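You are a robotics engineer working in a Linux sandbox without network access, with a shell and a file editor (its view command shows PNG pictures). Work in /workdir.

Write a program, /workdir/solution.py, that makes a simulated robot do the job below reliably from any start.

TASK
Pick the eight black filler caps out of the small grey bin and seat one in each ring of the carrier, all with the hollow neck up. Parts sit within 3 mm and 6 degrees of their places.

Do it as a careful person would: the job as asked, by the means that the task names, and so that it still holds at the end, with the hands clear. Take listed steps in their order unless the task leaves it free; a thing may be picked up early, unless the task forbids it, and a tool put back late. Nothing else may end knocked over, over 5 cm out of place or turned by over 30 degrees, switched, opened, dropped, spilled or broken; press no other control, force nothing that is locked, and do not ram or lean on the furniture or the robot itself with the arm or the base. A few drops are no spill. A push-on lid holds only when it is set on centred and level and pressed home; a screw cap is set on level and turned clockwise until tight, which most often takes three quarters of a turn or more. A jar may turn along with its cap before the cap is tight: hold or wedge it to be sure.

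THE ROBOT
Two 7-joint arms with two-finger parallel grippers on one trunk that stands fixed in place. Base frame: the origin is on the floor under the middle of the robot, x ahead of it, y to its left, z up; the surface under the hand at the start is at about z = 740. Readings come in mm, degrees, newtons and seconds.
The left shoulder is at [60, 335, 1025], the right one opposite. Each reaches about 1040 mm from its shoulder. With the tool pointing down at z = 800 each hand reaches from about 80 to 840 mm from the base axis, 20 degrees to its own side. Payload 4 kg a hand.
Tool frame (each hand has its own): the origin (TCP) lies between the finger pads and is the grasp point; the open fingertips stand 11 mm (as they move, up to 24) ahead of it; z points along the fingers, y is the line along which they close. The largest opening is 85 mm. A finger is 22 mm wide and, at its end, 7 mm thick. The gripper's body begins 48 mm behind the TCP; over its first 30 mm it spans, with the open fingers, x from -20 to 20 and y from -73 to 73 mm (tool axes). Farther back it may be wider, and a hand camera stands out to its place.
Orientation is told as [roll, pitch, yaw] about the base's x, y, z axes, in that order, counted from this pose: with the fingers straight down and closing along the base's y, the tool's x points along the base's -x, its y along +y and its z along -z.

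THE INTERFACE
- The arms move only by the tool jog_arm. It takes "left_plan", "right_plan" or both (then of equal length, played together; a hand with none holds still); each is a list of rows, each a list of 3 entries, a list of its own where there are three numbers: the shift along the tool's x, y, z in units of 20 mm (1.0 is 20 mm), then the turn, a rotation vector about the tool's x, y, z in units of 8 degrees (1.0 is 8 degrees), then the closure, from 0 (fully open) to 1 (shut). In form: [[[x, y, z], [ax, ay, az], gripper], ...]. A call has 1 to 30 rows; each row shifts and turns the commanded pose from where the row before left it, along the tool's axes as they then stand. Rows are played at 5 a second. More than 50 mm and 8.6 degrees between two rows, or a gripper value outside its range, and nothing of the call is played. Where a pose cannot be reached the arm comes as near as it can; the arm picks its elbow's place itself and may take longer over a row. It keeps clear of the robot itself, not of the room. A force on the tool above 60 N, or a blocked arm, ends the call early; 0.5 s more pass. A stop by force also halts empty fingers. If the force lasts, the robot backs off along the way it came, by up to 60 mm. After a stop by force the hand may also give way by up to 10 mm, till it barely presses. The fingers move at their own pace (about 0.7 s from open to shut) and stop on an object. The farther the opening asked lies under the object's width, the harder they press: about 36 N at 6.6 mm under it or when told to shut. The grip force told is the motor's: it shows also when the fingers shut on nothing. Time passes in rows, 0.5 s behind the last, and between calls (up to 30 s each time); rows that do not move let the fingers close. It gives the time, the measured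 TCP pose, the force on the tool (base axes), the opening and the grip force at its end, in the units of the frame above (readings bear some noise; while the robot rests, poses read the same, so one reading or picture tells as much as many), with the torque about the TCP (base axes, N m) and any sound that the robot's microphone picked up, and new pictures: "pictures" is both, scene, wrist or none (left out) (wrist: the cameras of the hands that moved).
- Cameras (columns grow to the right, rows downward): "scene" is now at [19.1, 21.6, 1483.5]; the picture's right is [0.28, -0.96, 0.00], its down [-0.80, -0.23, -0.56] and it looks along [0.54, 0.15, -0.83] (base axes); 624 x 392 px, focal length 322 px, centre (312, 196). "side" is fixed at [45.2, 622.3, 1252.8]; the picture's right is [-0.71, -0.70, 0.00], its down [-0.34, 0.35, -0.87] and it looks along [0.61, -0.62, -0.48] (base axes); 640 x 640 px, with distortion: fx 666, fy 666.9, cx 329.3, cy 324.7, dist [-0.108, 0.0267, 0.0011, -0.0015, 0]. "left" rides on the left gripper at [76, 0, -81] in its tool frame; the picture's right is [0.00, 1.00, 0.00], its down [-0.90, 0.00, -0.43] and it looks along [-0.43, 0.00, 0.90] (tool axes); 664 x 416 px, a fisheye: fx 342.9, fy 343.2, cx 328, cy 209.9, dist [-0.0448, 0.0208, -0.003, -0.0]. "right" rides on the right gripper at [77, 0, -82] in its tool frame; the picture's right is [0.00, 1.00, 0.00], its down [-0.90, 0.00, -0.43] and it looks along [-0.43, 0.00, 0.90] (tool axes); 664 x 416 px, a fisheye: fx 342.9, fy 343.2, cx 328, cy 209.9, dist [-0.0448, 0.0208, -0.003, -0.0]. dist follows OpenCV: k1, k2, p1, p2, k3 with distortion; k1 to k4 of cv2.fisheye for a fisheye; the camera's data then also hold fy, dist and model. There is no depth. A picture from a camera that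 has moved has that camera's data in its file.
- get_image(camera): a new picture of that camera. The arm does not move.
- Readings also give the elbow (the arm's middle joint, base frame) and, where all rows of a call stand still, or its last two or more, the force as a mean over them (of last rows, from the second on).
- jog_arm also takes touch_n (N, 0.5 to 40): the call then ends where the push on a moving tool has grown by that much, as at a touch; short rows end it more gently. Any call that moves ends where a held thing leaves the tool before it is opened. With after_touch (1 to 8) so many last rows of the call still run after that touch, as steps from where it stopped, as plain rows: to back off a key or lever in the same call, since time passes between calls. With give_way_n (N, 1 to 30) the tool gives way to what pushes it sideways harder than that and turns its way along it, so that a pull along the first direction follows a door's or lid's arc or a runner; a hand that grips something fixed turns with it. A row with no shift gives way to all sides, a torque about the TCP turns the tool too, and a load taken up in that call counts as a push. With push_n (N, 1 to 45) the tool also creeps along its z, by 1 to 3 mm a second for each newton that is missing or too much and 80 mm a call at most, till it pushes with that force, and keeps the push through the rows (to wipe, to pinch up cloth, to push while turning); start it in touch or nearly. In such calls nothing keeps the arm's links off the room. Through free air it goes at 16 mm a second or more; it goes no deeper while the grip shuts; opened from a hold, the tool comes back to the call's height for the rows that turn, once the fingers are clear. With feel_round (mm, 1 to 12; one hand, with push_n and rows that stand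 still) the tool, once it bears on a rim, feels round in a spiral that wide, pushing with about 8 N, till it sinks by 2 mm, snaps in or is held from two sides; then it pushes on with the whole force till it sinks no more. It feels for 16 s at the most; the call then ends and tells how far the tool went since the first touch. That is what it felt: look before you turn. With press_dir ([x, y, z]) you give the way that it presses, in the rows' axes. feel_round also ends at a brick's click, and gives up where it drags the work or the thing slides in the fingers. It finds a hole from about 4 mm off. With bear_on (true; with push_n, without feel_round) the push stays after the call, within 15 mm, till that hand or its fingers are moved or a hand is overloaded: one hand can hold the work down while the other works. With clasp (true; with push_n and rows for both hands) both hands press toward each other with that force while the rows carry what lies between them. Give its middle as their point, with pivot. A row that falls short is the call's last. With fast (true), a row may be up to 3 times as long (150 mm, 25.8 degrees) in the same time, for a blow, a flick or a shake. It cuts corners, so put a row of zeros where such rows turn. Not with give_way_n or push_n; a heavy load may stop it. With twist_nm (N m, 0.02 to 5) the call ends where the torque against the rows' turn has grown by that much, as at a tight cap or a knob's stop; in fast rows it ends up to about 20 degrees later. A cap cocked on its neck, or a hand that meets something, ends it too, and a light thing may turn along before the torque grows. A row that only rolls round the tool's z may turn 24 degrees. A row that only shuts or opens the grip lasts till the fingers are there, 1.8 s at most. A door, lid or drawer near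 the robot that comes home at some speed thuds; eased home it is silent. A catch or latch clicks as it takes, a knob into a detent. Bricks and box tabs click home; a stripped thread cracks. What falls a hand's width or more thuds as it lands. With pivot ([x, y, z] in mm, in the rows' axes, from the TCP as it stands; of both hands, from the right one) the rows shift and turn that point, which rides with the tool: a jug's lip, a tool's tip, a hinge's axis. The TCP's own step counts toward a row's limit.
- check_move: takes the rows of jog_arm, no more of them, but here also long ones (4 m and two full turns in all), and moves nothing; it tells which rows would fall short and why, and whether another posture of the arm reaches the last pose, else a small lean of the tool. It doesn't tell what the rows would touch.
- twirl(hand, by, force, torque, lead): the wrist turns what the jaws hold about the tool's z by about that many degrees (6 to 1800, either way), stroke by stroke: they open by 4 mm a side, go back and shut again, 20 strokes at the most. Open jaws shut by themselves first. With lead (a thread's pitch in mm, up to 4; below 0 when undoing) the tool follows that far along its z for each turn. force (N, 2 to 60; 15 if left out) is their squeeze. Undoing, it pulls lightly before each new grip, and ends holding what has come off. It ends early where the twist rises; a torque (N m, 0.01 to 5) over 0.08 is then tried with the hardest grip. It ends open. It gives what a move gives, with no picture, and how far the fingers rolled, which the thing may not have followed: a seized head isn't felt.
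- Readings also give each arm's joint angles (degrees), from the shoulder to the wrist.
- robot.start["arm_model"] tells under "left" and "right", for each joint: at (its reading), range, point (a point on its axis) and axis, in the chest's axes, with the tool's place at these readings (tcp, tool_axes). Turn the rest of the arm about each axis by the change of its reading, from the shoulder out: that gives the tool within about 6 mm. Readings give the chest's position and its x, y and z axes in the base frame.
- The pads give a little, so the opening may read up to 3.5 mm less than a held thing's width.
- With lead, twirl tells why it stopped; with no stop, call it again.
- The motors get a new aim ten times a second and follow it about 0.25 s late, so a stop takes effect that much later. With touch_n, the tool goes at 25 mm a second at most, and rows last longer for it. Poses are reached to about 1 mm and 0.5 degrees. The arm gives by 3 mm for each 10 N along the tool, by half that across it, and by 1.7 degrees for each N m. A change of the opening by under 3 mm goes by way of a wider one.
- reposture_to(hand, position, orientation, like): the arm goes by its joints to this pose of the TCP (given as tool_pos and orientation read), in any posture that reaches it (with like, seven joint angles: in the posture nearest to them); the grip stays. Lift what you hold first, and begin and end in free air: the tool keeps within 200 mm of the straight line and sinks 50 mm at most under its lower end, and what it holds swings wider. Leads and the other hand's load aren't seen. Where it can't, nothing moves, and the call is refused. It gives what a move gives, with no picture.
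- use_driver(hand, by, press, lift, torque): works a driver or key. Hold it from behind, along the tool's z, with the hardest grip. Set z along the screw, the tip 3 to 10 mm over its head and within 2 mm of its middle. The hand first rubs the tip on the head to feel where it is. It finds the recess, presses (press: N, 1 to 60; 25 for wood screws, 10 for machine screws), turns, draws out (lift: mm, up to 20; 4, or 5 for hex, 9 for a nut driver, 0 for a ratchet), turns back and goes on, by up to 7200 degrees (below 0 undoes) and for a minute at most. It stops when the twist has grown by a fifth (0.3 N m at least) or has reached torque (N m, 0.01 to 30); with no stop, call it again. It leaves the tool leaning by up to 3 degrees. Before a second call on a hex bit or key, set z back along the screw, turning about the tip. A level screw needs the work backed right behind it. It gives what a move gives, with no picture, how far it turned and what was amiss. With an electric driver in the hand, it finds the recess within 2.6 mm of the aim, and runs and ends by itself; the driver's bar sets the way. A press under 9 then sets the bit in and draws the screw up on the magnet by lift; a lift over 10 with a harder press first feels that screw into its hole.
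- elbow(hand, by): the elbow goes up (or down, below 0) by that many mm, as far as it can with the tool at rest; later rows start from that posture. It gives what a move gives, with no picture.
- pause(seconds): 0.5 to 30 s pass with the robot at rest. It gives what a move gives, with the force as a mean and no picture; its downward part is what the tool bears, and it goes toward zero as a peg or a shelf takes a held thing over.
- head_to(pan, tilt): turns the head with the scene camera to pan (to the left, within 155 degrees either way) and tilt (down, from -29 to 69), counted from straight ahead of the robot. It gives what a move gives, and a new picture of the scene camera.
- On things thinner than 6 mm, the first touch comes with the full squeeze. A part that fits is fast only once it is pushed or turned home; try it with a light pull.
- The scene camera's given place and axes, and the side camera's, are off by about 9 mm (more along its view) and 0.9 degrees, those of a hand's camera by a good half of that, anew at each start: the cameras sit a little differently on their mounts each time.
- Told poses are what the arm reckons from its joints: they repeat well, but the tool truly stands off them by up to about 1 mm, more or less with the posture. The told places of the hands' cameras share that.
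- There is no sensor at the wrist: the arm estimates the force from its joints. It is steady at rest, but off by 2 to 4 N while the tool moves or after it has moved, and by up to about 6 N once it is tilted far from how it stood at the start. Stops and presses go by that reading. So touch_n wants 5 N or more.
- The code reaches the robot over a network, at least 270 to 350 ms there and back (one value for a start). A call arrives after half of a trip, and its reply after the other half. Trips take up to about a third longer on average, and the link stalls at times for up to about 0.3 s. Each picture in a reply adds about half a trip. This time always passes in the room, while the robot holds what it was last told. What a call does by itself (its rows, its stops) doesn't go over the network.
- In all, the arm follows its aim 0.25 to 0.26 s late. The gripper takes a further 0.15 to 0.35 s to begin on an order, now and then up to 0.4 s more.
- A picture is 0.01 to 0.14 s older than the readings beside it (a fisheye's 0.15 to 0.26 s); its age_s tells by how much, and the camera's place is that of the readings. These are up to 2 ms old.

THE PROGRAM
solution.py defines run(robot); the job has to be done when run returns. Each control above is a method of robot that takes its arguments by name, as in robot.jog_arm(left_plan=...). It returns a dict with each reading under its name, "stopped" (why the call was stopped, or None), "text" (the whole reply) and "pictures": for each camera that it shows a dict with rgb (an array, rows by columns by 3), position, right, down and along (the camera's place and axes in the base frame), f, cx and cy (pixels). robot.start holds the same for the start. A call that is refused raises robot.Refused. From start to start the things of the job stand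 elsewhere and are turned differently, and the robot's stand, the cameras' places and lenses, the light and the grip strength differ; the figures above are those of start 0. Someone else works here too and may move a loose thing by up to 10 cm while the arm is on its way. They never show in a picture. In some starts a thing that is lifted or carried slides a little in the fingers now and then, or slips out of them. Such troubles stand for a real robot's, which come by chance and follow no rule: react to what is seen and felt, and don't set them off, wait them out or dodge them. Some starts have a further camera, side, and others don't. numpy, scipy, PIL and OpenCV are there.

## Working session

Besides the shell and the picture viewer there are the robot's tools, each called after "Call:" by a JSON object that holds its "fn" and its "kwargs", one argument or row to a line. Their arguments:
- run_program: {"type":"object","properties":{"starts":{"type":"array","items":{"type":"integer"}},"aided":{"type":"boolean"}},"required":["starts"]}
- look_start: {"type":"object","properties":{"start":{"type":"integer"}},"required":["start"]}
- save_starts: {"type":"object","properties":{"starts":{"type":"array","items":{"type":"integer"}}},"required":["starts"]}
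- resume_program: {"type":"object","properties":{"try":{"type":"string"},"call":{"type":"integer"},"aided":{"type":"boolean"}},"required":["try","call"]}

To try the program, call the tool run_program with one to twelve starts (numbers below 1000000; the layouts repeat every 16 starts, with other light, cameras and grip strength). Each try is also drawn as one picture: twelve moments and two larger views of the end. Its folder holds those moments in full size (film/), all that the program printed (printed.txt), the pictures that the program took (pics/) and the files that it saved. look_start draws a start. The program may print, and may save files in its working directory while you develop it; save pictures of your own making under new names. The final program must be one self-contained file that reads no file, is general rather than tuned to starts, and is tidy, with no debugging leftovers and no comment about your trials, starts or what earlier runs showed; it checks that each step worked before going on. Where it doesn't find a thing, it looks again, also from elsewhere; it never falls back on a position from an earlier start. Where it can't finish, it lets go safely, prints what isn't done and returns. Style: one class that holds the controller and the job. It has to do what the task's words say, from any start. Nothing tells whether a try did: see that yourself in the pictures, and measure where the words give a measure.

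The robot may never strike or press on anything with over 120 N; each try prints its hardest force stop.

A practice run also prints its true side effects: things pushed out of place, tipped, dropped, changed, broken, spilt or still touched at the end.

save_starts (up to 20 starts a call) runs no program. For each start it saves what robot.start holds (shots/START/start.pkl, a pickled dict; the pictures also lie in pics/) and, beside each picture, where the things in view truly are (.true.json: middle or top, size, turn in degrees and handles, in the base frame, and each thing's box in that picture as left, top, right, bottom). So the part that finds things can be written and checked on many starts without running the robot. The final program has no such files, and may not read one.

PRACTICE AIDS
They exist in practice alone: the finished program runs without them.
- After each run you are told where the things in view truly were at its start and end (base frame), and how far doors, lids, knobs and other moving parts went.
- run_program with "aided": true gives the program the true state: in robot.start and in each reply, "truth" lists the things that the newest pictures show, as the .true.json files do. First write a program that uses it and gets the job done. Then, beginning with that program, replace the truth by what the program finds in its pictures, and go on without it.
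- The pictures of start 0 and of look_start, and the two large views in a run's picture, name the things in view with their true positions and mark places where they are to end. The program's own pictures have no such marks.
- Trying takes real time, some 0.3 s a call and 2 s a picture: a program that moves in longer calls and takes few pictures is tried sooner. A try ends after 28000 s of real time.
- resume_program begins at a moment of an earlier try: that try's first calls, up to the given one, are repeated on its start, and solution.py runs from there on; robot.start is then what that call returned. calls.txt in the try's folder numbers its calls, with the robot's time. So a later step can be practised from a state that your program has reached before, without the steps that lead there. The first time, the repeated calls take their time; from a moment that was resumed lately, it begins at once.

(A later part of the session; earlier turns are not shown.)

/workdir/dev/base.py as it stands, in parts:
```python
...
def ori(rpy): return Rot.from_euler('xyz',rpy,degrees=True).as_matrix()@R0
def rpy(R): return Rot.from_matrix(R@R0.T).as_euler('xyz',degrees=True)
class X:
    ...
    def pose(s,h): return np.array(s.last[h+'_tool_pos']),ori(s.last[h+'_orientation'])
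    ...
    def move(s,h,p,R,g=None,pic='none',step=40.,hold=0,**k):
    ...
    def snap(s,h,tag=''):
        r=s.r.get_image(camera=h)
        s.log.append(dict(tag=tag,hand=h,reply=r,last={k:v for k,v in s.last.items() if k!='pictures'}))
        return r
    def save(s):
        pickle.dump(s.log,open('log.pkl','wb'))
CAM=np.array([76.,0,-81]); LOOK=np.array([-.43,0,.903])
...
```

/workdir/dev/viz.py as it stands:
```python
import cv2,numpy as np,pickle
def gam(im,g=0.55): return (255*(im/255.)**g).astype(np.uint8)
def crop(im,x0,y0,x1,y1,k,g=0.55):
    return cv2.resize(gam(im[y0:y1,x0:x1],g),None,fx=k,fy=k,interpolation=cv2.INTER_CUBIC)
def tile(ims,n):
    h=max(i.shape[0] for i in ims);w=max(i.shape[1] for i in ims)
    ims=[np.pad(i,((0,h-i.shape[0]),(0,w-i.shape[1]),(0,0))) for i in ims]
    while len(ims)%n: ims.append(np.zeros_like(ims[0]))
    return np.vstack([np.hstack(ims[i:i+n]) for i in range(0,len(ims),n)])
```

View /workdir/v/a.png

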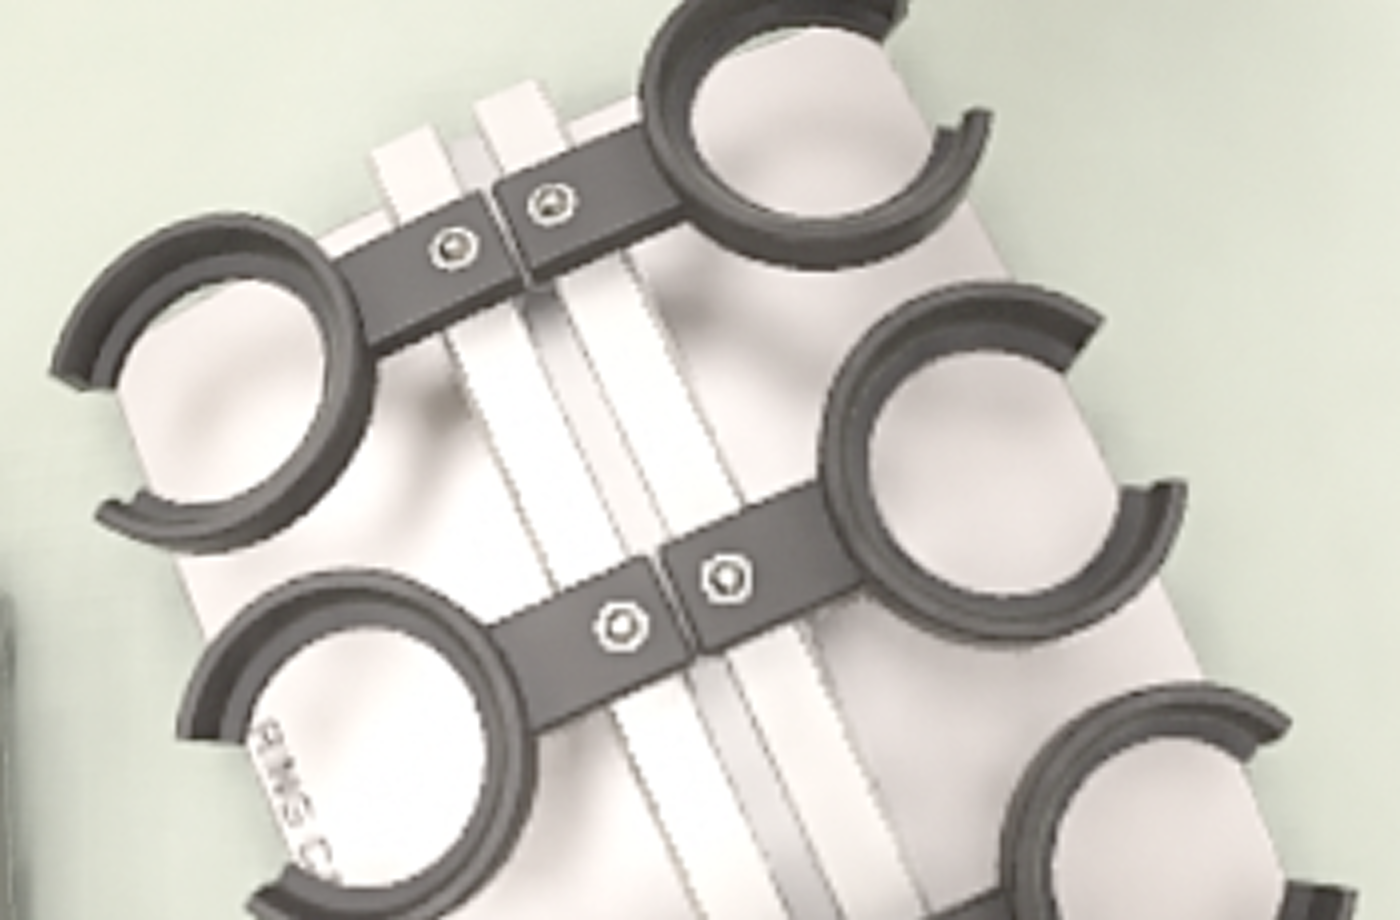

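View /workdir/v/b.png

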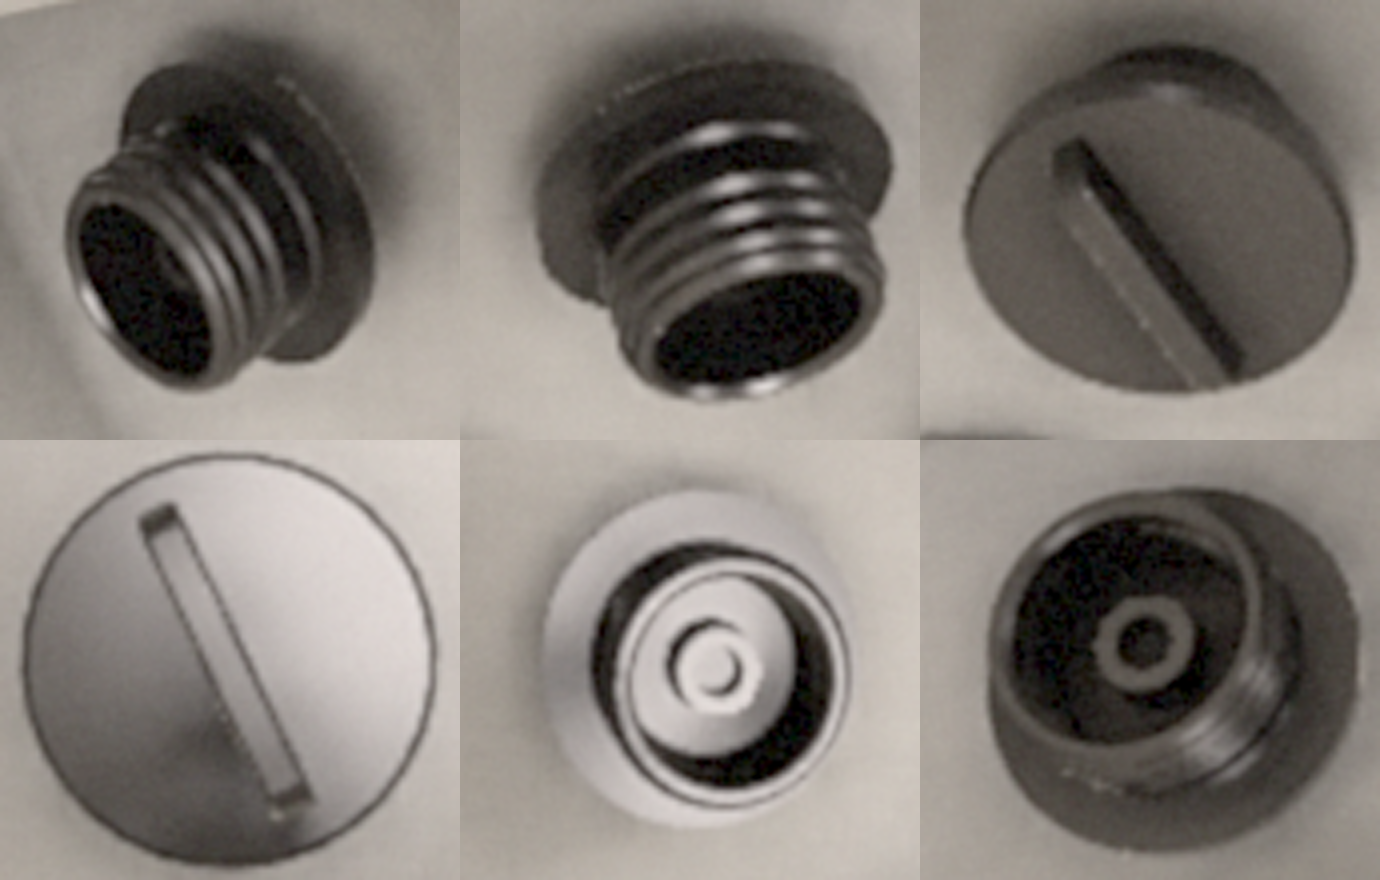

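```bash
cd /workdir; cat >> dev/base.py <<'EOF'
def skew(a):
    return np.array([[0,-a[2],a[1]],[a[2],0,-a[0]],[-a[1],a[0],0]])
class Kin:
    def __init__(s,start,h):
        m=start['arm_model'][h]; C=np.array(start['chest axes']).T; c=np.array(start['chest position'])
        s.at=np.array(m['at']); s.lim=np.array(m['range'])
        s.pt=np.array(m['point'])@C.T+c; s.ax=np.array(m['axis'])@C.T; s.ax/=np.linalg.norm(s.ax,axis=1)[:,None]
        s.tcp=C@np.array(m['tcp'])+c; s.R=C@np.array(m['tool_axes']).T
    def fk(s,q):
        q=np.atleast_2d(q); n=len(q); R=np.tile(np.eye(3),(n,1,1)); t=np.zeros((n,3)); P=[];A=[]
        d=np.radians(q-s.at)
        for i in range(7):
            P.append(R@s.pt[i]+t); A.append(R@s.ax[i]); K=skew(s.ax[i])
            Ri=np.eye(3)+np.sin(d[:,i])[:,None,None]*K+(1-np.cos(d[:,i]))[:,None,None]*(K@K)
            R=R@Ri; t=P[-1]-R@s.pt[i]
        return R@s.tcp+t,R@s.R,np.stack(P,1),np.stack(A,1)
    def ik(s,p,R,q0,pref=None,it=60):
        q=np.atleast_2d(np.array(q0,float)).copy()
        for k in range(it):
            pc,Rc,P,A=s.fk(q)
            e=np.concatenate([(p-pc)/300,Rot.from_matrix(R@Rc.transpose(0,2,1)).as_rotvec()],1)
            J=np.concatenate([np.cross(A,pc[:,None]-P)/300,A],2).transpose(0,2,1)
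            Ji=J.transpose(0,2,1)@np.linalg.inv(J@J.transpose(0,2,1)+1e-3*np.eye(6))
            g=np.zeros_like(q)
            if k<it-8: g[:,2]=-0.3*np.radians(q[:,2]-(pref or 0))
            dq=(Ji@e[...,None])[...,0]+g-(Ji@(J@g[...,None]))[...,0]
            dq*=np.minimum(1,0.4/np.abs(dq).max(1))[:,None]
            q+=np.degrees(dq); q[:,6]=(q[:,6]+180)%360-180
            q[:,:6]=np.clip(q[:,:6],s.lim[:6,0],s.lim[:6,1])
        return q,np.linalg.norm(e[:,:3],axis=1)*300,np.degrees(np.linalg.norm(e[:,3:],axis=1))
def frame(z,x):
    z=np.array(z,float);z/=np.linalg.norm(z);x=np.array(x,float);x-=z*(x@z);x/=np.linalg.norm(x)
    return np.stack([x,np.cross(z,x),z],1)
def best_q(kin,p,R,pref=0):
    seeds=[[a,30,0,90,b,c,0] for a in (-30,30) for b,c in ((0,60),(70,70),(-70,70),(0,-40))]
    q,e,a=kin.ik(np.array(p,float),R,seeds,pref)
    m=np.minimum(q-kin.lim[:,0],kin.lim[:,1]-q).min(1)
    cost=e+5*a+np.abs(q[:,4])*.02+np.abs(q[:,2])*.02-np.minimum(m,20)*.1
    i=np.argmin(cost); return q[i],e[i],a[i]
def repo(x,h,p,R,pref=0):
    q,e,a=best_q(Kin(x.r.start0 if hasattr(x.r,'start0') else x.r.start,h),p,R,pref)
    t=x.last['t']
    try: x.last=x.r.reposture_to(hand=h,position=list(map(float,p)),orientation=rpy(R).tolist(),like=q.tolist())
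    except x.r.Refused as ex:
        print('REFUSED',h,np.round(p),q.round(),ex); return False
    pp,Q=x.pose(h)
    print('repo',h,np.round(p),'like',q.round(),round(e,1),'got',x.last[h+'_joint angles'],'err',np.round(pp-p,1),round(np.degrees(Rot.from_matrix(Q.T@R).magnitude()),2),'dt',round(x.last['t']-t,1),x.last['stopped'],'elbow',x.last[h+'_elbow'])
    return True
EOF
python3 -c "
import sys; sys.path.insert(0,'dev')
from base import *
np.set_printoptions(suppress=True,linewidth=200)
st=pickle.load(open('shots/0/start.pkl','rb'))
L=pickle.load(open('runs/002_start0/log.pkl','rb'))
K={h:Kin(st,h) for h in ('left','right')}
for l in L:
    h=l['hand'];p,R,P,A=K[h].fk(l['last'][h+'_joint angles'])
    pic=l['reply']['pictures'][h]; Rt=ori(l['last'][h+'_orientation']); pt=np.array(l['last'][h+'_tool_pos'])
    print(h,(p[0]-pt).round(1),np.degrees(Rot.from_matrix(R[0].T@Rt).magnitude()).round(2),(Rt.T@(pic['position']-pt)).round(2),(Rt.T@pic['along']).round(4),(Rt.T@pic['right']).round(4),pic['age_s'])
print(L[0]['reply']['text'],L[0]['reply']['taken'])
for h,z in (('left',[0,-1,0]),('right',[0,1,0])):
  for x in ([0,0,1],[-1,0,0],[1,0,0]):
    print(h,x,*[np.round(v,1) for v in best_q(K[h],[480,0,950],frame(z,x))])
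for yaw in range(0,360,45): print(yaw,best_q(K['left'],[600,200,800],ori([0,0,yaw]))[0].round(),best_q(K['right'],[600,-100,800],ori([0,0,yaw]))[0].round())
# room geometry from scene camera
def ground(pic,u,v,z=740):
    d=pic['along']+pic['right']*(u-pic['cx'])/pic['f']+pic['down']*(v-pic['cy'])/pic['f']
    return (pic['position']+d*(z-pic['position'][2])/d[2]).round()
for s,pts in ((2,[(163,117),(465,137),(541,355),(67,290)]),(9,[(137,153),(420,131),(530,286)]),(4,[(133,122),(450,133),(527,294),(60,300)])):
    pic=pickle.load(open(f'shots/{s}/start.pkl','rb'))['pictures']['scene']
    print(s,[ground(pic,*p) for p in pts])
"
```

```text
left [ 0.3 -0.4  0.3] 0.09 [ 76.73   1.21 -80.2 ] [-0.4305 -0.001   0.9026] [-0.      1.      0.0011] 0.244
left [-0.  -0.2 -0.2] 0.02 [ 76.46   1.19 -79.74] [-0.4282  0.      0.9037] [0.0002 1.     0.0001] 0.253
left [-0.7 -0.2 -0. ] 0.15 [ 75.7    1.3  -80.28] [-0.4298 -0.0003  0.9028] [-0.0014  1.     -0.0003] 0.241
left [-0.2  0.8  0.1] 0.12 [ 75.19  -0.12 -80.47] [-0.4304  0.0001  0.9027] [-0.0003  1.     -0.0002] 0.245
left [0.  0.4 0.7] 0.11 [ 77.61   0.03 -80.24] [-0.4314 -0.0009  0.9022] [-0.0004  0.9999  0.0008] 0.259
left [-0.2  0.4 -0.5] 0.07 [ 76.91   1.2  -80.02] [-0.4314 -0.0009  0.9022] [-0.0013  1.      0.0006] 0.239
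right [-0.5  0.2 -0.2] 0.15 [ 76.8   -0.97 -81.9 ] [-0.4298  0.0012  0.9029] [ 0.0006  1.     -0.001 ] 0.2
right [ 0.  -0.4 -0.2] 0.04 [ 76.67  -1.09 -81.79] [-0.4299 -0.0002  0.9028] [0.0003 1.     0.0003] 0.186
right [-0.4  0.3 -0.4] 0.13 [ 76.3   -0.82 -81.6 ] [-0.4285 -0.0003  0.9036] [0.0003 1.     0.0005] 0.198
right [ 0.6 -0.3  0.1] 0.07 [ 77.18  -0.12 -82.13] [-0.4294 -0.0003  0.9032] [0.0012 1.     0.0009] 0.211
right [-0.2  0.4 -0.3] 0.09 [ 75.99  -0.53 -81.53] [-0.4308 -0.0001  0.9025] [0.0018 0.9999 0.0011] 0.213
right [-0.1  0.6  0.3] 0.12 [ 76.69  -0.79 -82.03] [-0.4308  0.0001  0.9025] [-0.0006  1.     -0.0004] 0.2
taken 
left [0, 0, 1] [  2.7  56.6  -0.  110.6  87.4 -89.4 -12.8] 0.0 0.0
left [-1, 0, 0] [  2.7  56.6   0.  110.6  87.4 -89.4  77.2] 0.0 0.0
left [1, 0, 0] [   2.6   56.6   -0.   110.6   87.4  -89.4 -102.8] 0.0 0.0
right [0, 0, 1] [  2.6  56.6  -0.  110.7  87.4 -89.4 -12.8] 0.0 0.0
right [-1, 0, 0] [  2.6  56.6   0.  110.6  87.4 -89.4  77.2] 0.0 0.0
right [1, 0, 0] [   2.6   56.6   -0.   110.7   87.4  -89.4 -102.7] 0.0 0.0
0 [ 13.  48.  -0.  81.   0.  51. 166.] [ 23.  51.  -0.  73.   0.  55. 157.]
45 [ 13.  48.  -0.  81.   0.  51. 122.] [  23.   51.    0.   73.   -0.   55. -158.]
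90 [13. 48.  0. 81. -0. 51. 77.] [  23.   51.    0.   73.   -0.   55. -113.]
135 [13. 48. -0. 81.  0. 51. 32.] [ 23.  51.   0.  73.  -0.  55. -68.]
180 [ 13.  48.   0.  81.  -0.  51. -13.] [ 23.  51.   0.  73.  -0.  55. -23.]
225 [ 13.  48.   0.  81.  -0.  51. -58.] [23. 51. -0. 73.  0. 55. 22.]
270 [  13.   48.   -0.   81.    0.   51. -103.] [23. 51.  0. 73. -0. 55. 67.]
315 [  13.   48.    0.   81.   -0.   51. -148.] [ 23.  51.  -0.  73.  -0.  55. 112.]
2 [array([1001.,  873.,  740.]), array([1044., -539.,  740.]), array([ 196., -537.,  740.]), array([181., 739., 740.])]
9 [array([957., 666., 740.]), array([ 976., -631.,  740.]), array([ 224., -677.,  740.])]
4 [array([1007.,  834.,  740.]), array([ 947., -597.,  740.]), array([ 254., -599.,  740.]), array([222., 701., 740.])]
```

```bash
cd /workdir; cat dev/base.py > solution.py; cat >> solution.py <<'EOF'
def camview(target,look,xdir,dist):
    look=np.array(look,float);look/=np.linalg.norm(look)
    F=frame(look,xdir); R=F@Rot.from_euler('y',25.46,degrees=True).as_matrix()
    return np.array(target,float)-R@(CAM+LOOK*dist),R
def run(robot):
    x=X(robot)
    def rest(h):
        a=x.last; x.last=robot.pause(seconds=1); print(' settle',np.round(np.array(x.last[h+'_tool_pos'])-a[h+'_tool_pos'],1),x.last[h+'_force'],x.last[h+'_gripper_width'])
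    p,R=camview([890,95,880],[.85,0,-.5],[0,0,1],270)
    repo(x,'left',p,R); rest('left'); x.snap('left','leaflet')
    repo(x,'left',[560,420,950],frame([0,-1,-.5],[0,0,1]))
    for look,xd,d in (([0,-1,-.25],[1,0,0],190),([0.5,-1,-.25],[-1,0,0],190),([0.3,-1,-.7],[0,0,1],150),([0,0,-1],[0,1,0],150)):
        p,R=camview([525,270,797],look,xd,d)
        repo(x,'left',p+[0,0,90],R); x.move('left',p,R); rest('left'); x.snap('left','ring'); x.move('left',p+[0,0,90],R)
    repo(x,'left',[450,300,1000],ori([0,0,90]))
    R=ori([0,0,205])
    repo(x,'right',[593,-114,880],R); rest('right'); x.snap('right','above')
    for g in (0.2,0.4,0.6,0.75):
        x.move('right',[593,-114,880],R,g=g); rest('right'); x.snap('right','grip')
    x.move('right',[593,-114,805],R); rest('right'); x.snap('right','pre')
    r=x.move('right',[593,-114,785],R,step=2,touch_n=6); print(r['text']); rest('right')
    p,_=x.pose('right')
    x.move('right',p+[0,0,2],R); x.move('right',p+[0,0,2],R,g=1.,hold=3); rest('right'); x.snap('right','held')
    x.move('right',[593,-114,900],R); rest('right'); x.snap('right','held'); print(x.log[-1]['reply']['truth'])
    Rr=frame([0,1,0],[0,0,1])
    repo(x,'right',[480,-30,950],Rr); rest('right'); x.snap('right','held'); print(x.log[-1]['reply']['truth'])
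    c=np.array([480,10,950.])
    for look,xd,d in (([0,0,-1],[0,1,0],150),([0,-.2,-1],[1,0,0],150),([1,0,0],[0,1,0],150),([0,-1,-.5],[0,0,1],170)):
        p,R=camview(c,look,xd,d)
        p=p+R[:,0]*0
        repo(x,'left',p-R[:,2]*110,R); x.move('left',p-R[:,2]*15,R); rest('left'); x.snap('left','capside'); x.move('left',p-R[:,2]*110,R)
    x.save()
EOF
```

```text
(no output)
```

Call:
{"fn": "run_program", "kwargs": {
  "starts": [0],
  "aided": true
}}

```text
start 0: the program crashed; ended at 0 s after 0 calls; force stops 0; side effects: none; picture: runs/003_start0/film.png
truly, at the start (base frame, mm): ring carrier middle [588.0, 221.0, 772.0], turned 22.0 degrees; black filler cap middle [588.0, -22.0, 762.0], turned -70.0 degrees; black filler cap middle [593.0, -114.0, 762.0], turned 25.0 degrees; black filler cap middle [584.0, -200.0, 762.0], turned 160.0 degrees; black filler cap middle [671.0, -59.0, 762.0], turned 70.0 degrees; black filler cap middle [679.0, -157.0, 762.0], turned -140.0 degrees; black filler cap middle [791.0, -27.0, 762.0], turned 174.0 degrees; black filler cap middle [756.0, -108.0, 762.0], turned 115.0 degrees; black filler cap middle [758.0, -198.0, 762.0], turned 50.0 degrees; small parts bin middle [672.0, -110.0, 770.0], turned -90.0 degrees
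truly, at the end (base frame, mm): ring carrier middle [588.0, 221.0, 772.0], turned 22.0 degrees; black filler cap middle [588.0, -22.0, 762.0], turned -70.0 degrees; black filler cap middle [593.0, -114.0, 762.0], turned 25.0 degrees; black filler cap middle [584.0, -200.0, 762.0], turned 160.0 degrees; black filler cap middle [671.0, -59.0, 762.0], turned 70.0 degrees; black filler cap middle [679.0, -157.0, 762.0], turned -140.0 degrees; black filler cap middle [791.0, -27.0, 762.0], turned 174.0 degrees; black filler cap middle [756.0, -108.0, 762.0], turned 115.0 degrees; black filler cap middle [758.0, -198.0, 762.0], turned 50.0 degrees; small parts bin middle [672.0, -110.0, 770.0], turned -90.0 degrees
Traceback (most recent call last):
  File "solution.py", line 96, in run
    repo(x,'left',p,R); rest('left'); x.snap('left','leaflet')
    ~~~~^^^^^^^^^^^^^^
  File "solution.py", line 79, in repo
    q,e,a=best_q(Kin(x.r.start0 if hasattr(x.r,'start0') else x.r.start,h),p,R,pref)
                 ~~~^^^^^^^^^^^^^^^^^^^^^^^^^^^^^^^^^^^^^^^^^^^^^^^^^^^^^^
  File "solution.py", line 43, in __init__
    m=start['arm_model'][h]; C=np.array(start['chest axes']).T; c=np.array(start['chest position'])
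      ~~~~~^^^^^^^^^^^^^
TypeError: 'function' object is not subscriptable
```

```bash
cd /workdir; d=$(ls -d runs/* | tail -1); cut -c1-330 $d/printed.txt | head -60
```

```text
Traceback (most recent call last):
  File "solution.py", line 96, in run
    repo(x,'left',p,R); rest('left'); x.snap('left','leaflet')
    ~~~~^^^^^^^^^^^^^^
  File "solution.py", line 79, in repo
    q,e,a=best_q(Kin(x.r.start0 if hasattr(x.r,'start0') else x.r.start,h),p,R,pref)
                 ~~~^^^^^^^^^^^^^^^^^^^^^^^^^^^^^^^^^^^^^^^^^^^^^^^^^^^^^^
  File "solution.py", line 43, in __init__
    m=start['arm_model'][h]; C=np.array(start['chest axes']).T; c=np.array(start['chest position'])
      ~~~~~^^^^^^^^^^^^^
TypeError: 'function' object is not subscriptable
```

```bash
cd /workdir; sed -i "s/x.r.start0 if hasattr(x.r,'start0') else x.r.start/x.r.start/" dev/base.py solution.py
```

```text
(no output)
```

Call:
{"fn": "run_program", "kwargs": {
  "starts": [0],
  "aided": true
}}

```text
start 0: the program ran to its end; ended at 192 s after 75 calls; force stops 0; side effects: rc cap2 is still touched; picture: runs/004_start0/film.png
truly, at the start (base frame, mm): ring carrier middle [588.0, 221.0, 772.0], turned 22.0 degrees; black filler cap middle [588.0, -22.0, 762.0], turned -70.0 degrees; black filler cap middle [593.0, -114.0, 762.0], turned 25.0 degrees; black filler cap middle [584.0, -200.0, 762.0], turned 160.0 degrees; black filler cap middle [671.0, -59.0, 762.0], turned 70.0 degrees; black filler cap middle [679.0, -157.0, 762.0], turned -140.0 degrees; black filler cap middle [791.0, -27.0, 762.0], turned 174.0 degrees; black filler cap middle [756.0, -108.0, 762.0], turned 115.0 degrees; black filler cap middle [758.0, -198.0, 762.0], turned 50.0 degrees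; small parts bin middle [672.0, -110.0, 770.0], turned -90.0 degrees
truly, at the end (base frame, mm): ring carrier middle [588.0, 221.0, 772.0], turned 22.0 degrees; black filler cap middle [588.0, -22.0, 762.0], turned -70.0 degrees; black filler cap middle [592.0, -116.0, 863.0], turned 25.0 degrees; black filler cap middle [584.0, -199.0, 762.0], turned 160.0 degrees; black filler cap middle [671.0, -59.0, 762.0], turned 70.0 degrees; black filler cap middle [679.0, -157.0, 762.0], turned -140.0 degrees; black filler cap middle [791.0, -27.0, 762.0], turned 174.0 degrees; black filler cap middle [756.0, -108.0, 762.0], turned 115.0 degrees; black filler cap middle [758.0, -198.0, 762.0], turned 50.0 degrees; small parts bin middle [672.0, -110.0, 770.0], turned -90.0 degrees; leaflet middle [942.0, 95.0, 873.0], turned -90.0 degrees
'name': 'small parts bin', 'centre': [672.0, -110.0, 770.0], 'size': [300.0, 300.0, 60.0], 'yaw': -90.0, 'tilt': 0, 'foot_top_z': [740.0, 800.0]}, {'name': 'leaflet', 'centre': [942.0, 95.0, 873.0], 'size': [420.0, 193.0, 265.0], 'yaw': -90.0, 'tilt': 0, 'foot_top_z': [740.0, 1005.0]}]
REFUSED left [ 480.  -71. 1094.] [  51.   71.    7.    2.   18.  117. -123.] it found no way there; nothing moved
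left goal [ 480.   -30.2 1007.8] [  0.   25.5 -90. ] err [-6.9 76.5 -1.7] 41.85 q [55.4, 34.8, 14.9, 70.8, 13.8, 84.2, -92.2] F [1.4, -0.7, 0.3] w 85.1 0.0 None t 151.1
 settle [-0.2  0.  -0.1] [1.0, -0.2, 0.4] 85.1
left goal [ 480.   -71.1 1093.5] [  0.   25.5 -90. ] err [ -7.1 117.4 -87.5] 41.95 q [55.4, 34.8, 14.8, 70.8, 13.8, 84.2, -92.0] F [0.7, -0.4, 0.0] w 85.1 0.0 None t 154.5
repo left [ 399.   38. 1091.] like [ 49.   1.  -0. 103.  15.  51. -59.] 0.0 got [52.3, 1.3, 3.4, 103.4, 15.5, 51.3, -58.5] err [-0.1  0.2  0.4] 0.27 dt 2.7 None elbow [70.9, 325.1, 1444.8]
left goal [ 439.8   21.3 1006.6] [  12.5   24.9 -174.7] err [ 0.3 -0.7 -0.6] 0.16 q [45.7, 11.3, 0.1, 108.7, 18.3, 35.5, -60.9] F [0.9, -0.9, -1.0] w 85.1 0.1 None t 158.7
 settle [0.  0.2 0.4] [0.3, -2.8, 1.2] 85.1
left goal [ 398.9   38.1 1090.7] [  12.5   24.9 -174.7] err [-0.3  0.2  0.2] 0.19 q [46.7, 1.3, -2.1, 103.6, 15.4, 50.8, -58.6] F [-0.9, -1.5, -0.4] w 85.1 0.0 None t 162.5
repo left [336. -71. 950.] like [ 90.  62.  -0.  87.  68. 103. 118.] 0.0 got [89.8, 62.5, -0.7, 86.7, 68.0, 103.5, 118.0] err [-0.3  0.5  0.1] 0.23 dt 9.9 None elbow [67.0, -43.0, 1219.0]
left goal [422.2 -30.2 950. ] [ 90.    0.  -64.5] err [ 0.3 -0.1  0. ] 0.26 q [82.2, 60.2, 3.0, 94.1, 74.1, 94.6, 115.5] F [1.2, -2.2, 1.1] w 85.1 0.1 None t 174.1
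 settle [-0.4 -0.3 -0.1] [1.9, -3.0, 0.8] 85.1
left goal [336.5 -71.1 950. ] [ 90.    0.  -64.5] err [-0.5  0.3  0. ] 0.33 q [90.1, 62.2, -0.3, 87.1, 67.7, 102.8, 118.1] F [1.6, -2.8, 0.3] w 85.1 0.1 None t 178.0
repo left [480. 193. 951.] like [-22.  57.  -0. 104. -68.  96. 163.] 0.0 got [-23.0, 56.9, -0.9, 104.1, -68.0, 95.3, 161.9] err [ 0.6 -0.1 -0.1] 0.26 dt 7.8 None elbow [382.9, 472.9, 1253.9]
left goal [480.   97.5 948.8] [ 0.  88.9 90. ] err [-1.  -0.1  0.4] 0.28 q [-15.0, 56.3, -6.4, 109.8, -77.4, 86.5, 165.4] F [-0.6, -1.3, 2.9] w 85.1 0.0 None t 187.3
 settle [0.1 0.5 0.1] [-0.7, -2.3, 1.5] 85.1
left goal [480.  192.5 950.6] [ 0.  88.9 90. ] err [ 0.3 -0.  -0.5] 0.33 q [-23.4, 57.3, -1.6, 104.2, -67.9, 95.1, 162.3] F [-0.3, -1.7, 1.8] w 85.1 0.0 None t 191.2
```

```bash
cd /workdir; d=$(ls -d runs/* | tail -1); cut -c1-260 $d/printed.txt | head -82
```

```text
repo left [731.  95. 934.] like [ 33.  55.   0. 109. -35. -72.   9.] 0.0 got [33.0, 55.5, 0.3, 108.6, -34.9, -71.7, 9.0] err [ 0.1  0.  -0.4] 0.26 dt 8.7 None elbow [354.1, 145.1, 1263.0]
 settle [0.  0.1 0.1] [1.7, -2.4, 0.7] 85.1
repo left [560 420 950] like [-36.  57.  -0.  65. -48. 102. 136.] 0.0 got [-36.5, 56.7, 0.0, 65.1, -47.4, 102.1, 135.5] err [-0.1  0.3  0.1] 0.38 dt 10.6 None elbow [340.2, 543.1, 1256.1]
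repo left [491. 352. 907.] like [-45.  53.  -0. 112. -69.  82.  82.] 0.0 got [-45.1, 52.9, -0.7, 111.7, -68.5, 82.1, 81.3] err [ 0.4  0.2 -0. ] 0.2 dt 3.8 None elbow [293.1, 572.0, 1278.0]
left goal [491.2 351.7 817.4] [  77.3    6.  -155.2] err [-0.1  0.2 -0. ] 0.36 q [-45.6, 65.9, -1.2, 108.2, -69.9, 78.6, 90.1] F [-0.3, -3.5, 2.0] w 85.1 0.0 None t 26.5
 settle [-0.3  0.  -0.4] [-0.7, -2.6, 1.0] 85.1
left goal [491.2 351.7 907.4] [  77.3    6.  -155.2] err [-0.2 -1.1  0.8] 0.32 q [-45.6, 52.7, -1.6, 112.0, -68.3, 81.2, 81.0] F [-0.3, -2.2, 1.0] w 85.1 0.1 None t 30.4
repo left [519. 358. 909.] like [ -36.   61.   -0.   81.  -53.   99. -121.] 0.0 got [-35.2, 60.8, 1.2, 81.0, -53.9, 99.8, -120.0] err [ 0.2 -0.1 -0.4] 0.17 dt 11.1 None elbow [357.1, 546.0, 1230.0]
left goal [518.6 357.8 819. ] [-76.   -0.1   0.4] err [-0.5  0.3  0.5] 0.16 q [-35.6, 70.8, 0.5, 77.6, -52.7, 95.3, -114.9] F [-0.8, -2.1, 1.1] w 85.1 0.0 None t 43.0
 settle [ 0.3 -0.1 -0.3] [-0.6, -2.5, 2.6] 85.1
left goal [518.6 357.8 909. ] [-76.   -0.1   0.4] err [0.3 0.1 0.7] 0.21 q [-35.6, 60.5, 0.4, 81.2, -53.5, 99.1, -120.5] F [-1.5, -3.1, 2.2] w 85.1 0.0 None t 46.9
repo left [509. 323. 884.] like [-39.  61.  -1. 102. -66.  87. 164.] 0.0 got [-39.5, 61.0, -1.4, 101.9, -66.1, 87.2, 163.7] err [-0.   0.2 -0.1] 0.1 dt 15.3 None elbow [341.0, 568.0, 1229.1]
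left goal [509.  323.2 793.6] [ -0.   81.6 106.7] err [ 0.6 -0.4  0.3] 0.2 q [-39.2, 73.2, -1.1, 96.2, -66.5, 85.0, 169.8] F [-0.6, -1.8, 2.5] w 85.1 0.0 None t 63.6
 settle [-0.1 -0.1  0.3] [-0.3, -1.5, 2.1] 85.1
left goal [509.  323.2 883.6] [ -0.   81.6 106.7] err [-0.6  0.1 -0.3] 0.24 q [-39.3, 60.9, -1.0, 102.0, -66.2, 87.3, 163.8] F [-0.9, -1.4, 0.6] w 85.1 0.0 None t 67.5
repo left [525. 236. 931.] like [  26.   36.   -0.   84.   24.   73. -125.] 0.0 got [27.5, 35.3, 2.6, 84.7, 22.6, 72.5, -124.2] err [-0.3  0.1 -0. ] 0.34 dt 15.5 None elbow [278.0, 222.0, 1367.9]
left goal [525.  236.2 841.2] [  0.   25.5 -90. ] err [-0.2 -0.  -0. ] 0.57 q [27.5, 43.1, 2.6, 89.3, 24.1, 61.9, -129.7] F [2.0, 0.3, -0.5] w 85.1 0.1 None t 84.5
 settle [0.  0.  0.1] [1.6, -1.1, -0.8] 85.1
left goal [525.  236.2 931.2] [  0.   25.5 -90. ] err [-0.3  0.3  0.2] 0.27 q [27.4, 35.3, 2.7, 84.6, 22.3, 72.6, -124.3] F [0.7, -1.5, 0.0] w 85.1 0.0 None t 88.5
repo left [ 450  300 1000] like [ 4. 14.  0. 99. -0. 67. 86.] 0.0 got [2.2, 14.2, -2.7, 99.0, 0.7, 67.0, 84.9] err [-0.3 -0.5 -0.2] 0.14 dt 11.5 None elbow [162.9, 331.0, 1433.2]
repo right [ 593 -114  880] like [22. 44.  0. 72. -0. 64.  3.] 0.0 got [21.5, 44.0, -0.6, 72.1, 0.3, 63.9, 2.8] err [-0.3 -0.4  0.1] 0.22 dt 8.2 None elbow [333.9, -228.1, 1328.0]
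 settle [0.  0.  0.1] [-0.1, -0.6, 0.6] 85.1
right goal [ 593 -114  880] [   0.    0. -155.] err [0.4 0.6 0. ] 0.32 q [22.0, 44.1, -0.4, 71.8, 0.7, 64.1, 2.4] F [0.7, -0.9, -0.2] w 68.3 0.1 None t 112.1
 settle [ 0.  -0.1  0. ] [0.7, -0.8, 0.1] 68.3
right goal [ 593 -114  880] [   0.    0. -155.] err [-0.1 -0.3 -0.1] 0.46 q [21.4, 44.0, -0.8, 72.1, 0.4, 63.8, 3.2] F [0.7, -0.1, 0.0] w 51.2 0.1 None t 116.0
 settle [0.  0.1 0. ] [0.8, 0.3, 0.1] 51.2
right goal [ 593 -114  880] [   0.    0. -155.] err [-0.2 -0.2 -0.1] 0.24 q [21.5, 44.0, -0.6, 72.1, 0.3, 63.8, 2.8] F [0.8, 0.1, 0.2] w 34.4 0.1 None t 120.0
 settle [ 0.  -0.1  0. ] [0.9, 0.4, -0.1] 34.4
right goal [ 593 -114  880] [   0.    0. -155.] err [-0.2 -0.1 -0.2] 0.32 q [21.9, 44.0, -0.4, 72.0, 0.7, 63.9, 2.4] F [0.9, 0.5, 0.7] w 21.3 0.1 None t 124.0
 settle [0.  0.  0.1] [0.5, 0.4, 0.4] 21.3
right goal [ 593 -114  805] [   0.    0. -155.] err [0.3 0.3 0.8] 0.3 q [21.4, 49.7, -0.7, 75.7, 0.5, 54.8, 2.7] F [0.5, -0.9, 0.6] w 21.3 0.1 None t 127.6
 settle [-0.3 -0.3 -0.2] [0.5, -1.7, 0.3] 21.3
right goal [ 593 -114  785] [   0.    0. -155.] err [ 0.8  0.3 11. ] 0.3 q [21.5, 50.5, -0.7, 76.0, 0.5, 53.7, 2.7] F [0.5, -0.8, 1.4] w 21.3 0.6 stopped in row 8 (right hand): the force on the tool changed by as much as was asked; the commanded pose now lies 
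t: 132.5
left_tool_pos: [449.7, 299.5, 999.6]
left_orientation: [0.1, 0.0, 90.1]
left_force: [0.4, -1.1, 0.1]
left_moment: [0.08, 0.18, 0.0]
left_gripper_width: 85.1
left_finger_force: 0.1
left_joint angles: [2.2, 14.2, -2.7, 99.0, 0.7, 67.0, 84.8]
left_elbow: [162.9, 331.0, 1433.2]
right_tool_pos: [593.8, -113.7, 796.0]
right_orientation: [-0.2, -0.2, -155.1]
right_force: [0.5, -0.8, 1.4]
right_moment: [0.1, -0.09, -0.26]
right_gripper_width: 21.3
right_finger_force: 0.6
right_joint angles: [21.5, 50.5, -0.7, 76.0, 0.5, 53.7, 2.7]
right_elbow: [364.0, -216.1, 1292.1]
right joints allow a turn about the tool's z of: [210.0, -210.0]
chest position: [-0.0, -0.0, 1024.8]
chest axes: [[1.0, 0.0, 0.0], [0.0, 1.0, 0.0], [0.0, 0.0, 1.0]]
head pan, tilt: [16.0, 56.0]
stopped in row 8 (right hand): the force on the tool changed by as much as was asked; the commanded pose now lies on the row's line, as far along as the tool got
 settle [-0.9 -0.3  0. ] [0.8, -0.3, 0.8] 21.3
right goal [ 592.9 -114.   798. ] [   0.    0. -155.] err [0.1 0.6 0.1] 0.46 q [22.0, 50.0, -0.4, 76.7, 0.8, 53.1, 2.2] F [1.3, 0.1, 1.2] w 21.3 0.0 None t 135.5
right goal [ 592.9 -114.   798. ] [   0.    0. -155.] err [0.5 0.2 0.5] 0.24 q [21.4, 50.2, -0.8, 76.2, 0.6, 53.7, 2.9] F [0.9, -0.2, 2.0] w 5.3 33.0 None t 137.1
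 settle [-0.1  0.   0. ] [1.4, -0.1, 2.1] 5.3
right goal [ 593 -114  900] [   0.    0. -155.] err [-0.1 -0.9 -0.3] 0.41 q [21.2, 43.0, -1.1, 70.1, 0.6, 67.1, 3.0] F [0.4, -0.3, 0.1] w 5.3 34.0 None t 141.0
 settle [ 0.4  0.2 -0.6] [-0.4, 0.3, -0.8] 5.3
[{'name': 'ring carrier', 'centre': [588.0, 221.0, 772.0], 'size': [330.0, 200.0, 64.0], 'yaw': 22.0, 'tilt': 0, 'foot_top_z': [740.0, 804.0]}, {'name': 'black filler cap', 'centre': [588.0, -22.0, 762.0], 'size': [54.0, 54.0, 35.0], 'yaw': -70.0, 'tilt': 162,
solution.py:112: UserWarning: Gimbal lock detected. Setting third angle to zero since it is not possible to uniquely determine all angles.
  repo(x,'right',[480,-30,950],Rr); rest('right'); x.snap('right','held'); print(x.log[-1]['reply']['truth'])
REFUSED right [480 -30 950] [ -1.  57.   0. 111.  91. -90. -13.] it found no way there; nothing moved
 settle [0. 0. 0.] [-0.6, 0.2, -0.9] 5.3
[{'name': 'ring carrier', 'centre': [588.0, 221.0, 772.0], 'size': [330.0, 200.0, 64.0], 'yaw': 22.0, 'tilt': 0, 'foot_top_z': [740.0, 804.0]}, {'name': 'black filler cap', 'centre': [588.0, -22.0, 762.0], 'size': [54.0, 54.0, 35.0], 'yaw': -70.0, 'tilt': 162,
REFUSED left [ 480.  -71. 1094.] [  51.   71.    7.    2.   18.  117. -123.] it found no way there; nothing moved
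left goal [ 480.   -30.2 1007.8] [  0.   25.5 -90. ] err [-6.9 76.5 -1.7] 41.85 q [55.4, 34.8, 14.9, 70.8, 13.8, 84.2, -92.2] F [1.4, -0.7, 0.3] w 85.1 0.0 None t 151.1
 settle [-0.2  0.  -0.1] [1.0, -0.2, 0.4] 85.1
left goal [ 480.   -71.1 1093.5] [  0.   25.5 -90. ] err [ -7.1 117.4 -87.5] 41.95 q [55.4, 34.8, 14.8, 70.8, 13.8, 84.2, -92.0] F [0.7, -0.4, 0.0] w 85.1 0.0 None t 154.5
repo left [ 399.   38. 1091.] like [ 49.   1.  -0. 103.  15.  51. -59.] 0.0 got [52.3, 1.3, 3.4, 103.4, 15.5, 51.3, -58.5] err [-0.1  0.2  0.4] 0.27 dt 2.7 None elbow [70.9, 325.1, 1444.8]
left goal [ 439.8   21.3 1006.6] [  12.5   24.9 -174.7] err [ 0.3 -0.7 -0.6] 0.16 q [45.7, 11.3, 0.1, 108.7, 18.3, 35.5, -60.9] F [0.9, -0.9, -1.0] w 85.1 0.1 None t 158.7
 settle [0.  0.2 0.4] [0.3, -2.8, 1.2] 85.1
left goal [ 398.9   38.1 1090.7] [  12.5   24.9 -174.7] err [-0.3  0.2  0.2] 0.19 q [46.7, 1.3, -2.1, 103.6, 15.4, 50.8, -58.6] F [-0.9, -1.5, -0.4] w 85.1 0.0 None t 162.5
repo left [336. -71. 950.] like [ 90.  62.  -0.  87.  68. 103. 118.] 0.0 got [89.8, 62.5, -0.7, 86.7, 68.0, 103.5, 118.0] err [-0.3  0.5  0.1] 0.23 dt 9.9 None elbow [67.0, -43.0, 1219.0]
left goal [422.2 -30.2 950. ] [ 90.    0.  -64.5] err [ 0.3 -0.1  0. ] 0.26 q [82.2, 60.2, 3.0, 94.1, 74.1, 94.6, 115.5] F [1.2, -2.2, 1.1] w 85.1 0.1 None t 174.1
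 settle [-0.4 -0.3 -0.1] [1.9, -3.0, 0.8] 85.1
left goal [336.5 -71.1 950. ] [ 90.    0.  -64.5] err [-0.5  0.3  0. ] 0.33 q [90.1, 62.2, -0.3, 87.1, 67.7, 102.8, 118.1] F [1.6, -2.8, 0.3] w 85.1 0.1 None t 178.0
repo left [480. 193. 951.] like [-22.  57.  -0. 104. -68.  96. 163.] 0.0 got [-23.0, 56.9, -0.9, 104.1, -68.0, 95.3, 161.9] err [ 0.6 -0.1 -0.1] 0.26 dt 7.8 None elbow [382.9, 472.9, 1253.9]
left goal [480.   97.5 948.8] [ 0.  88.9 90. ] err [-1.  -0.1  0.4] 0.28 q [-15.0, 56.3, -6.4, 109.8, -77.4, 86.5, 165.4] F [-0.6, -1.3, 2.9] w 85.1 0.0 None t 187.3
 settle [0.1 0.5 0.1] [-0.7, -2.3, 1.5] 85.1
```

```bash
cd /workdir; ls -l --time-style=full-iso runs/004_start0/pics | awk '{print $7,$9}' | grep png | head -30 | tr '\n' ' '; python3 -c "
import sys; sys.path.insert(0,'dev')
from viz import *
L=pickle.load(open('runs/004_start0/log.pkl','rb'))
ims=[l['reply']['pictures'][l['hand']]['rgb'][:,:,::-1] for l in L]
print([l['tag'] for l in L])
cv2.imwrite('v/a.png',tile([gam(i,.7) for i in ims[:6]],2))
cv2.imwrite('v/b.png',tile([gam(ims[i],.7) for i in (7,9,10,11,12,15)],2))
"
```

```text
00:00:00.000000000 000_left.png 00:00:00.000000000 000_right.png 00:00:00.000000000 000_scene.png 00:00:00.000000000 000_side.png 00:00:00.000000000 004_left.png 00:00:00.000000000 011_left.png 00:00:00.000000000 017_left.png 00:00:00.000000000 024_left.png 00:00:00.000000000 031_left.png 00:00:00.000000000 039_right.png 00:00:00.000000000 043_right.png 00:00:00.000000000 046_right.png 00:00:00.000000000 050_right.png 00:00:00.000000000 053_right.png 00:00:00.000000000 057_right.png 00:00:00.000000000 064_right.png 00:00:00.000000000 068_right.png 00:00:00.000000000 071_right.png 00:00:00.000000000 076_left.png 00:00:00.000000000 082_left.png 00:00:00.000000000 088_left.png 00:00:00.000000000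 094_left.png ['leaflet', 'ring', 'ring', 'ring', 'ring', 'above', 'grip', 'grip', 'grip', 'grip', 'pre', 'held', 'held', 'held', 'capside', 'capside', 'capside', 'capside']
```

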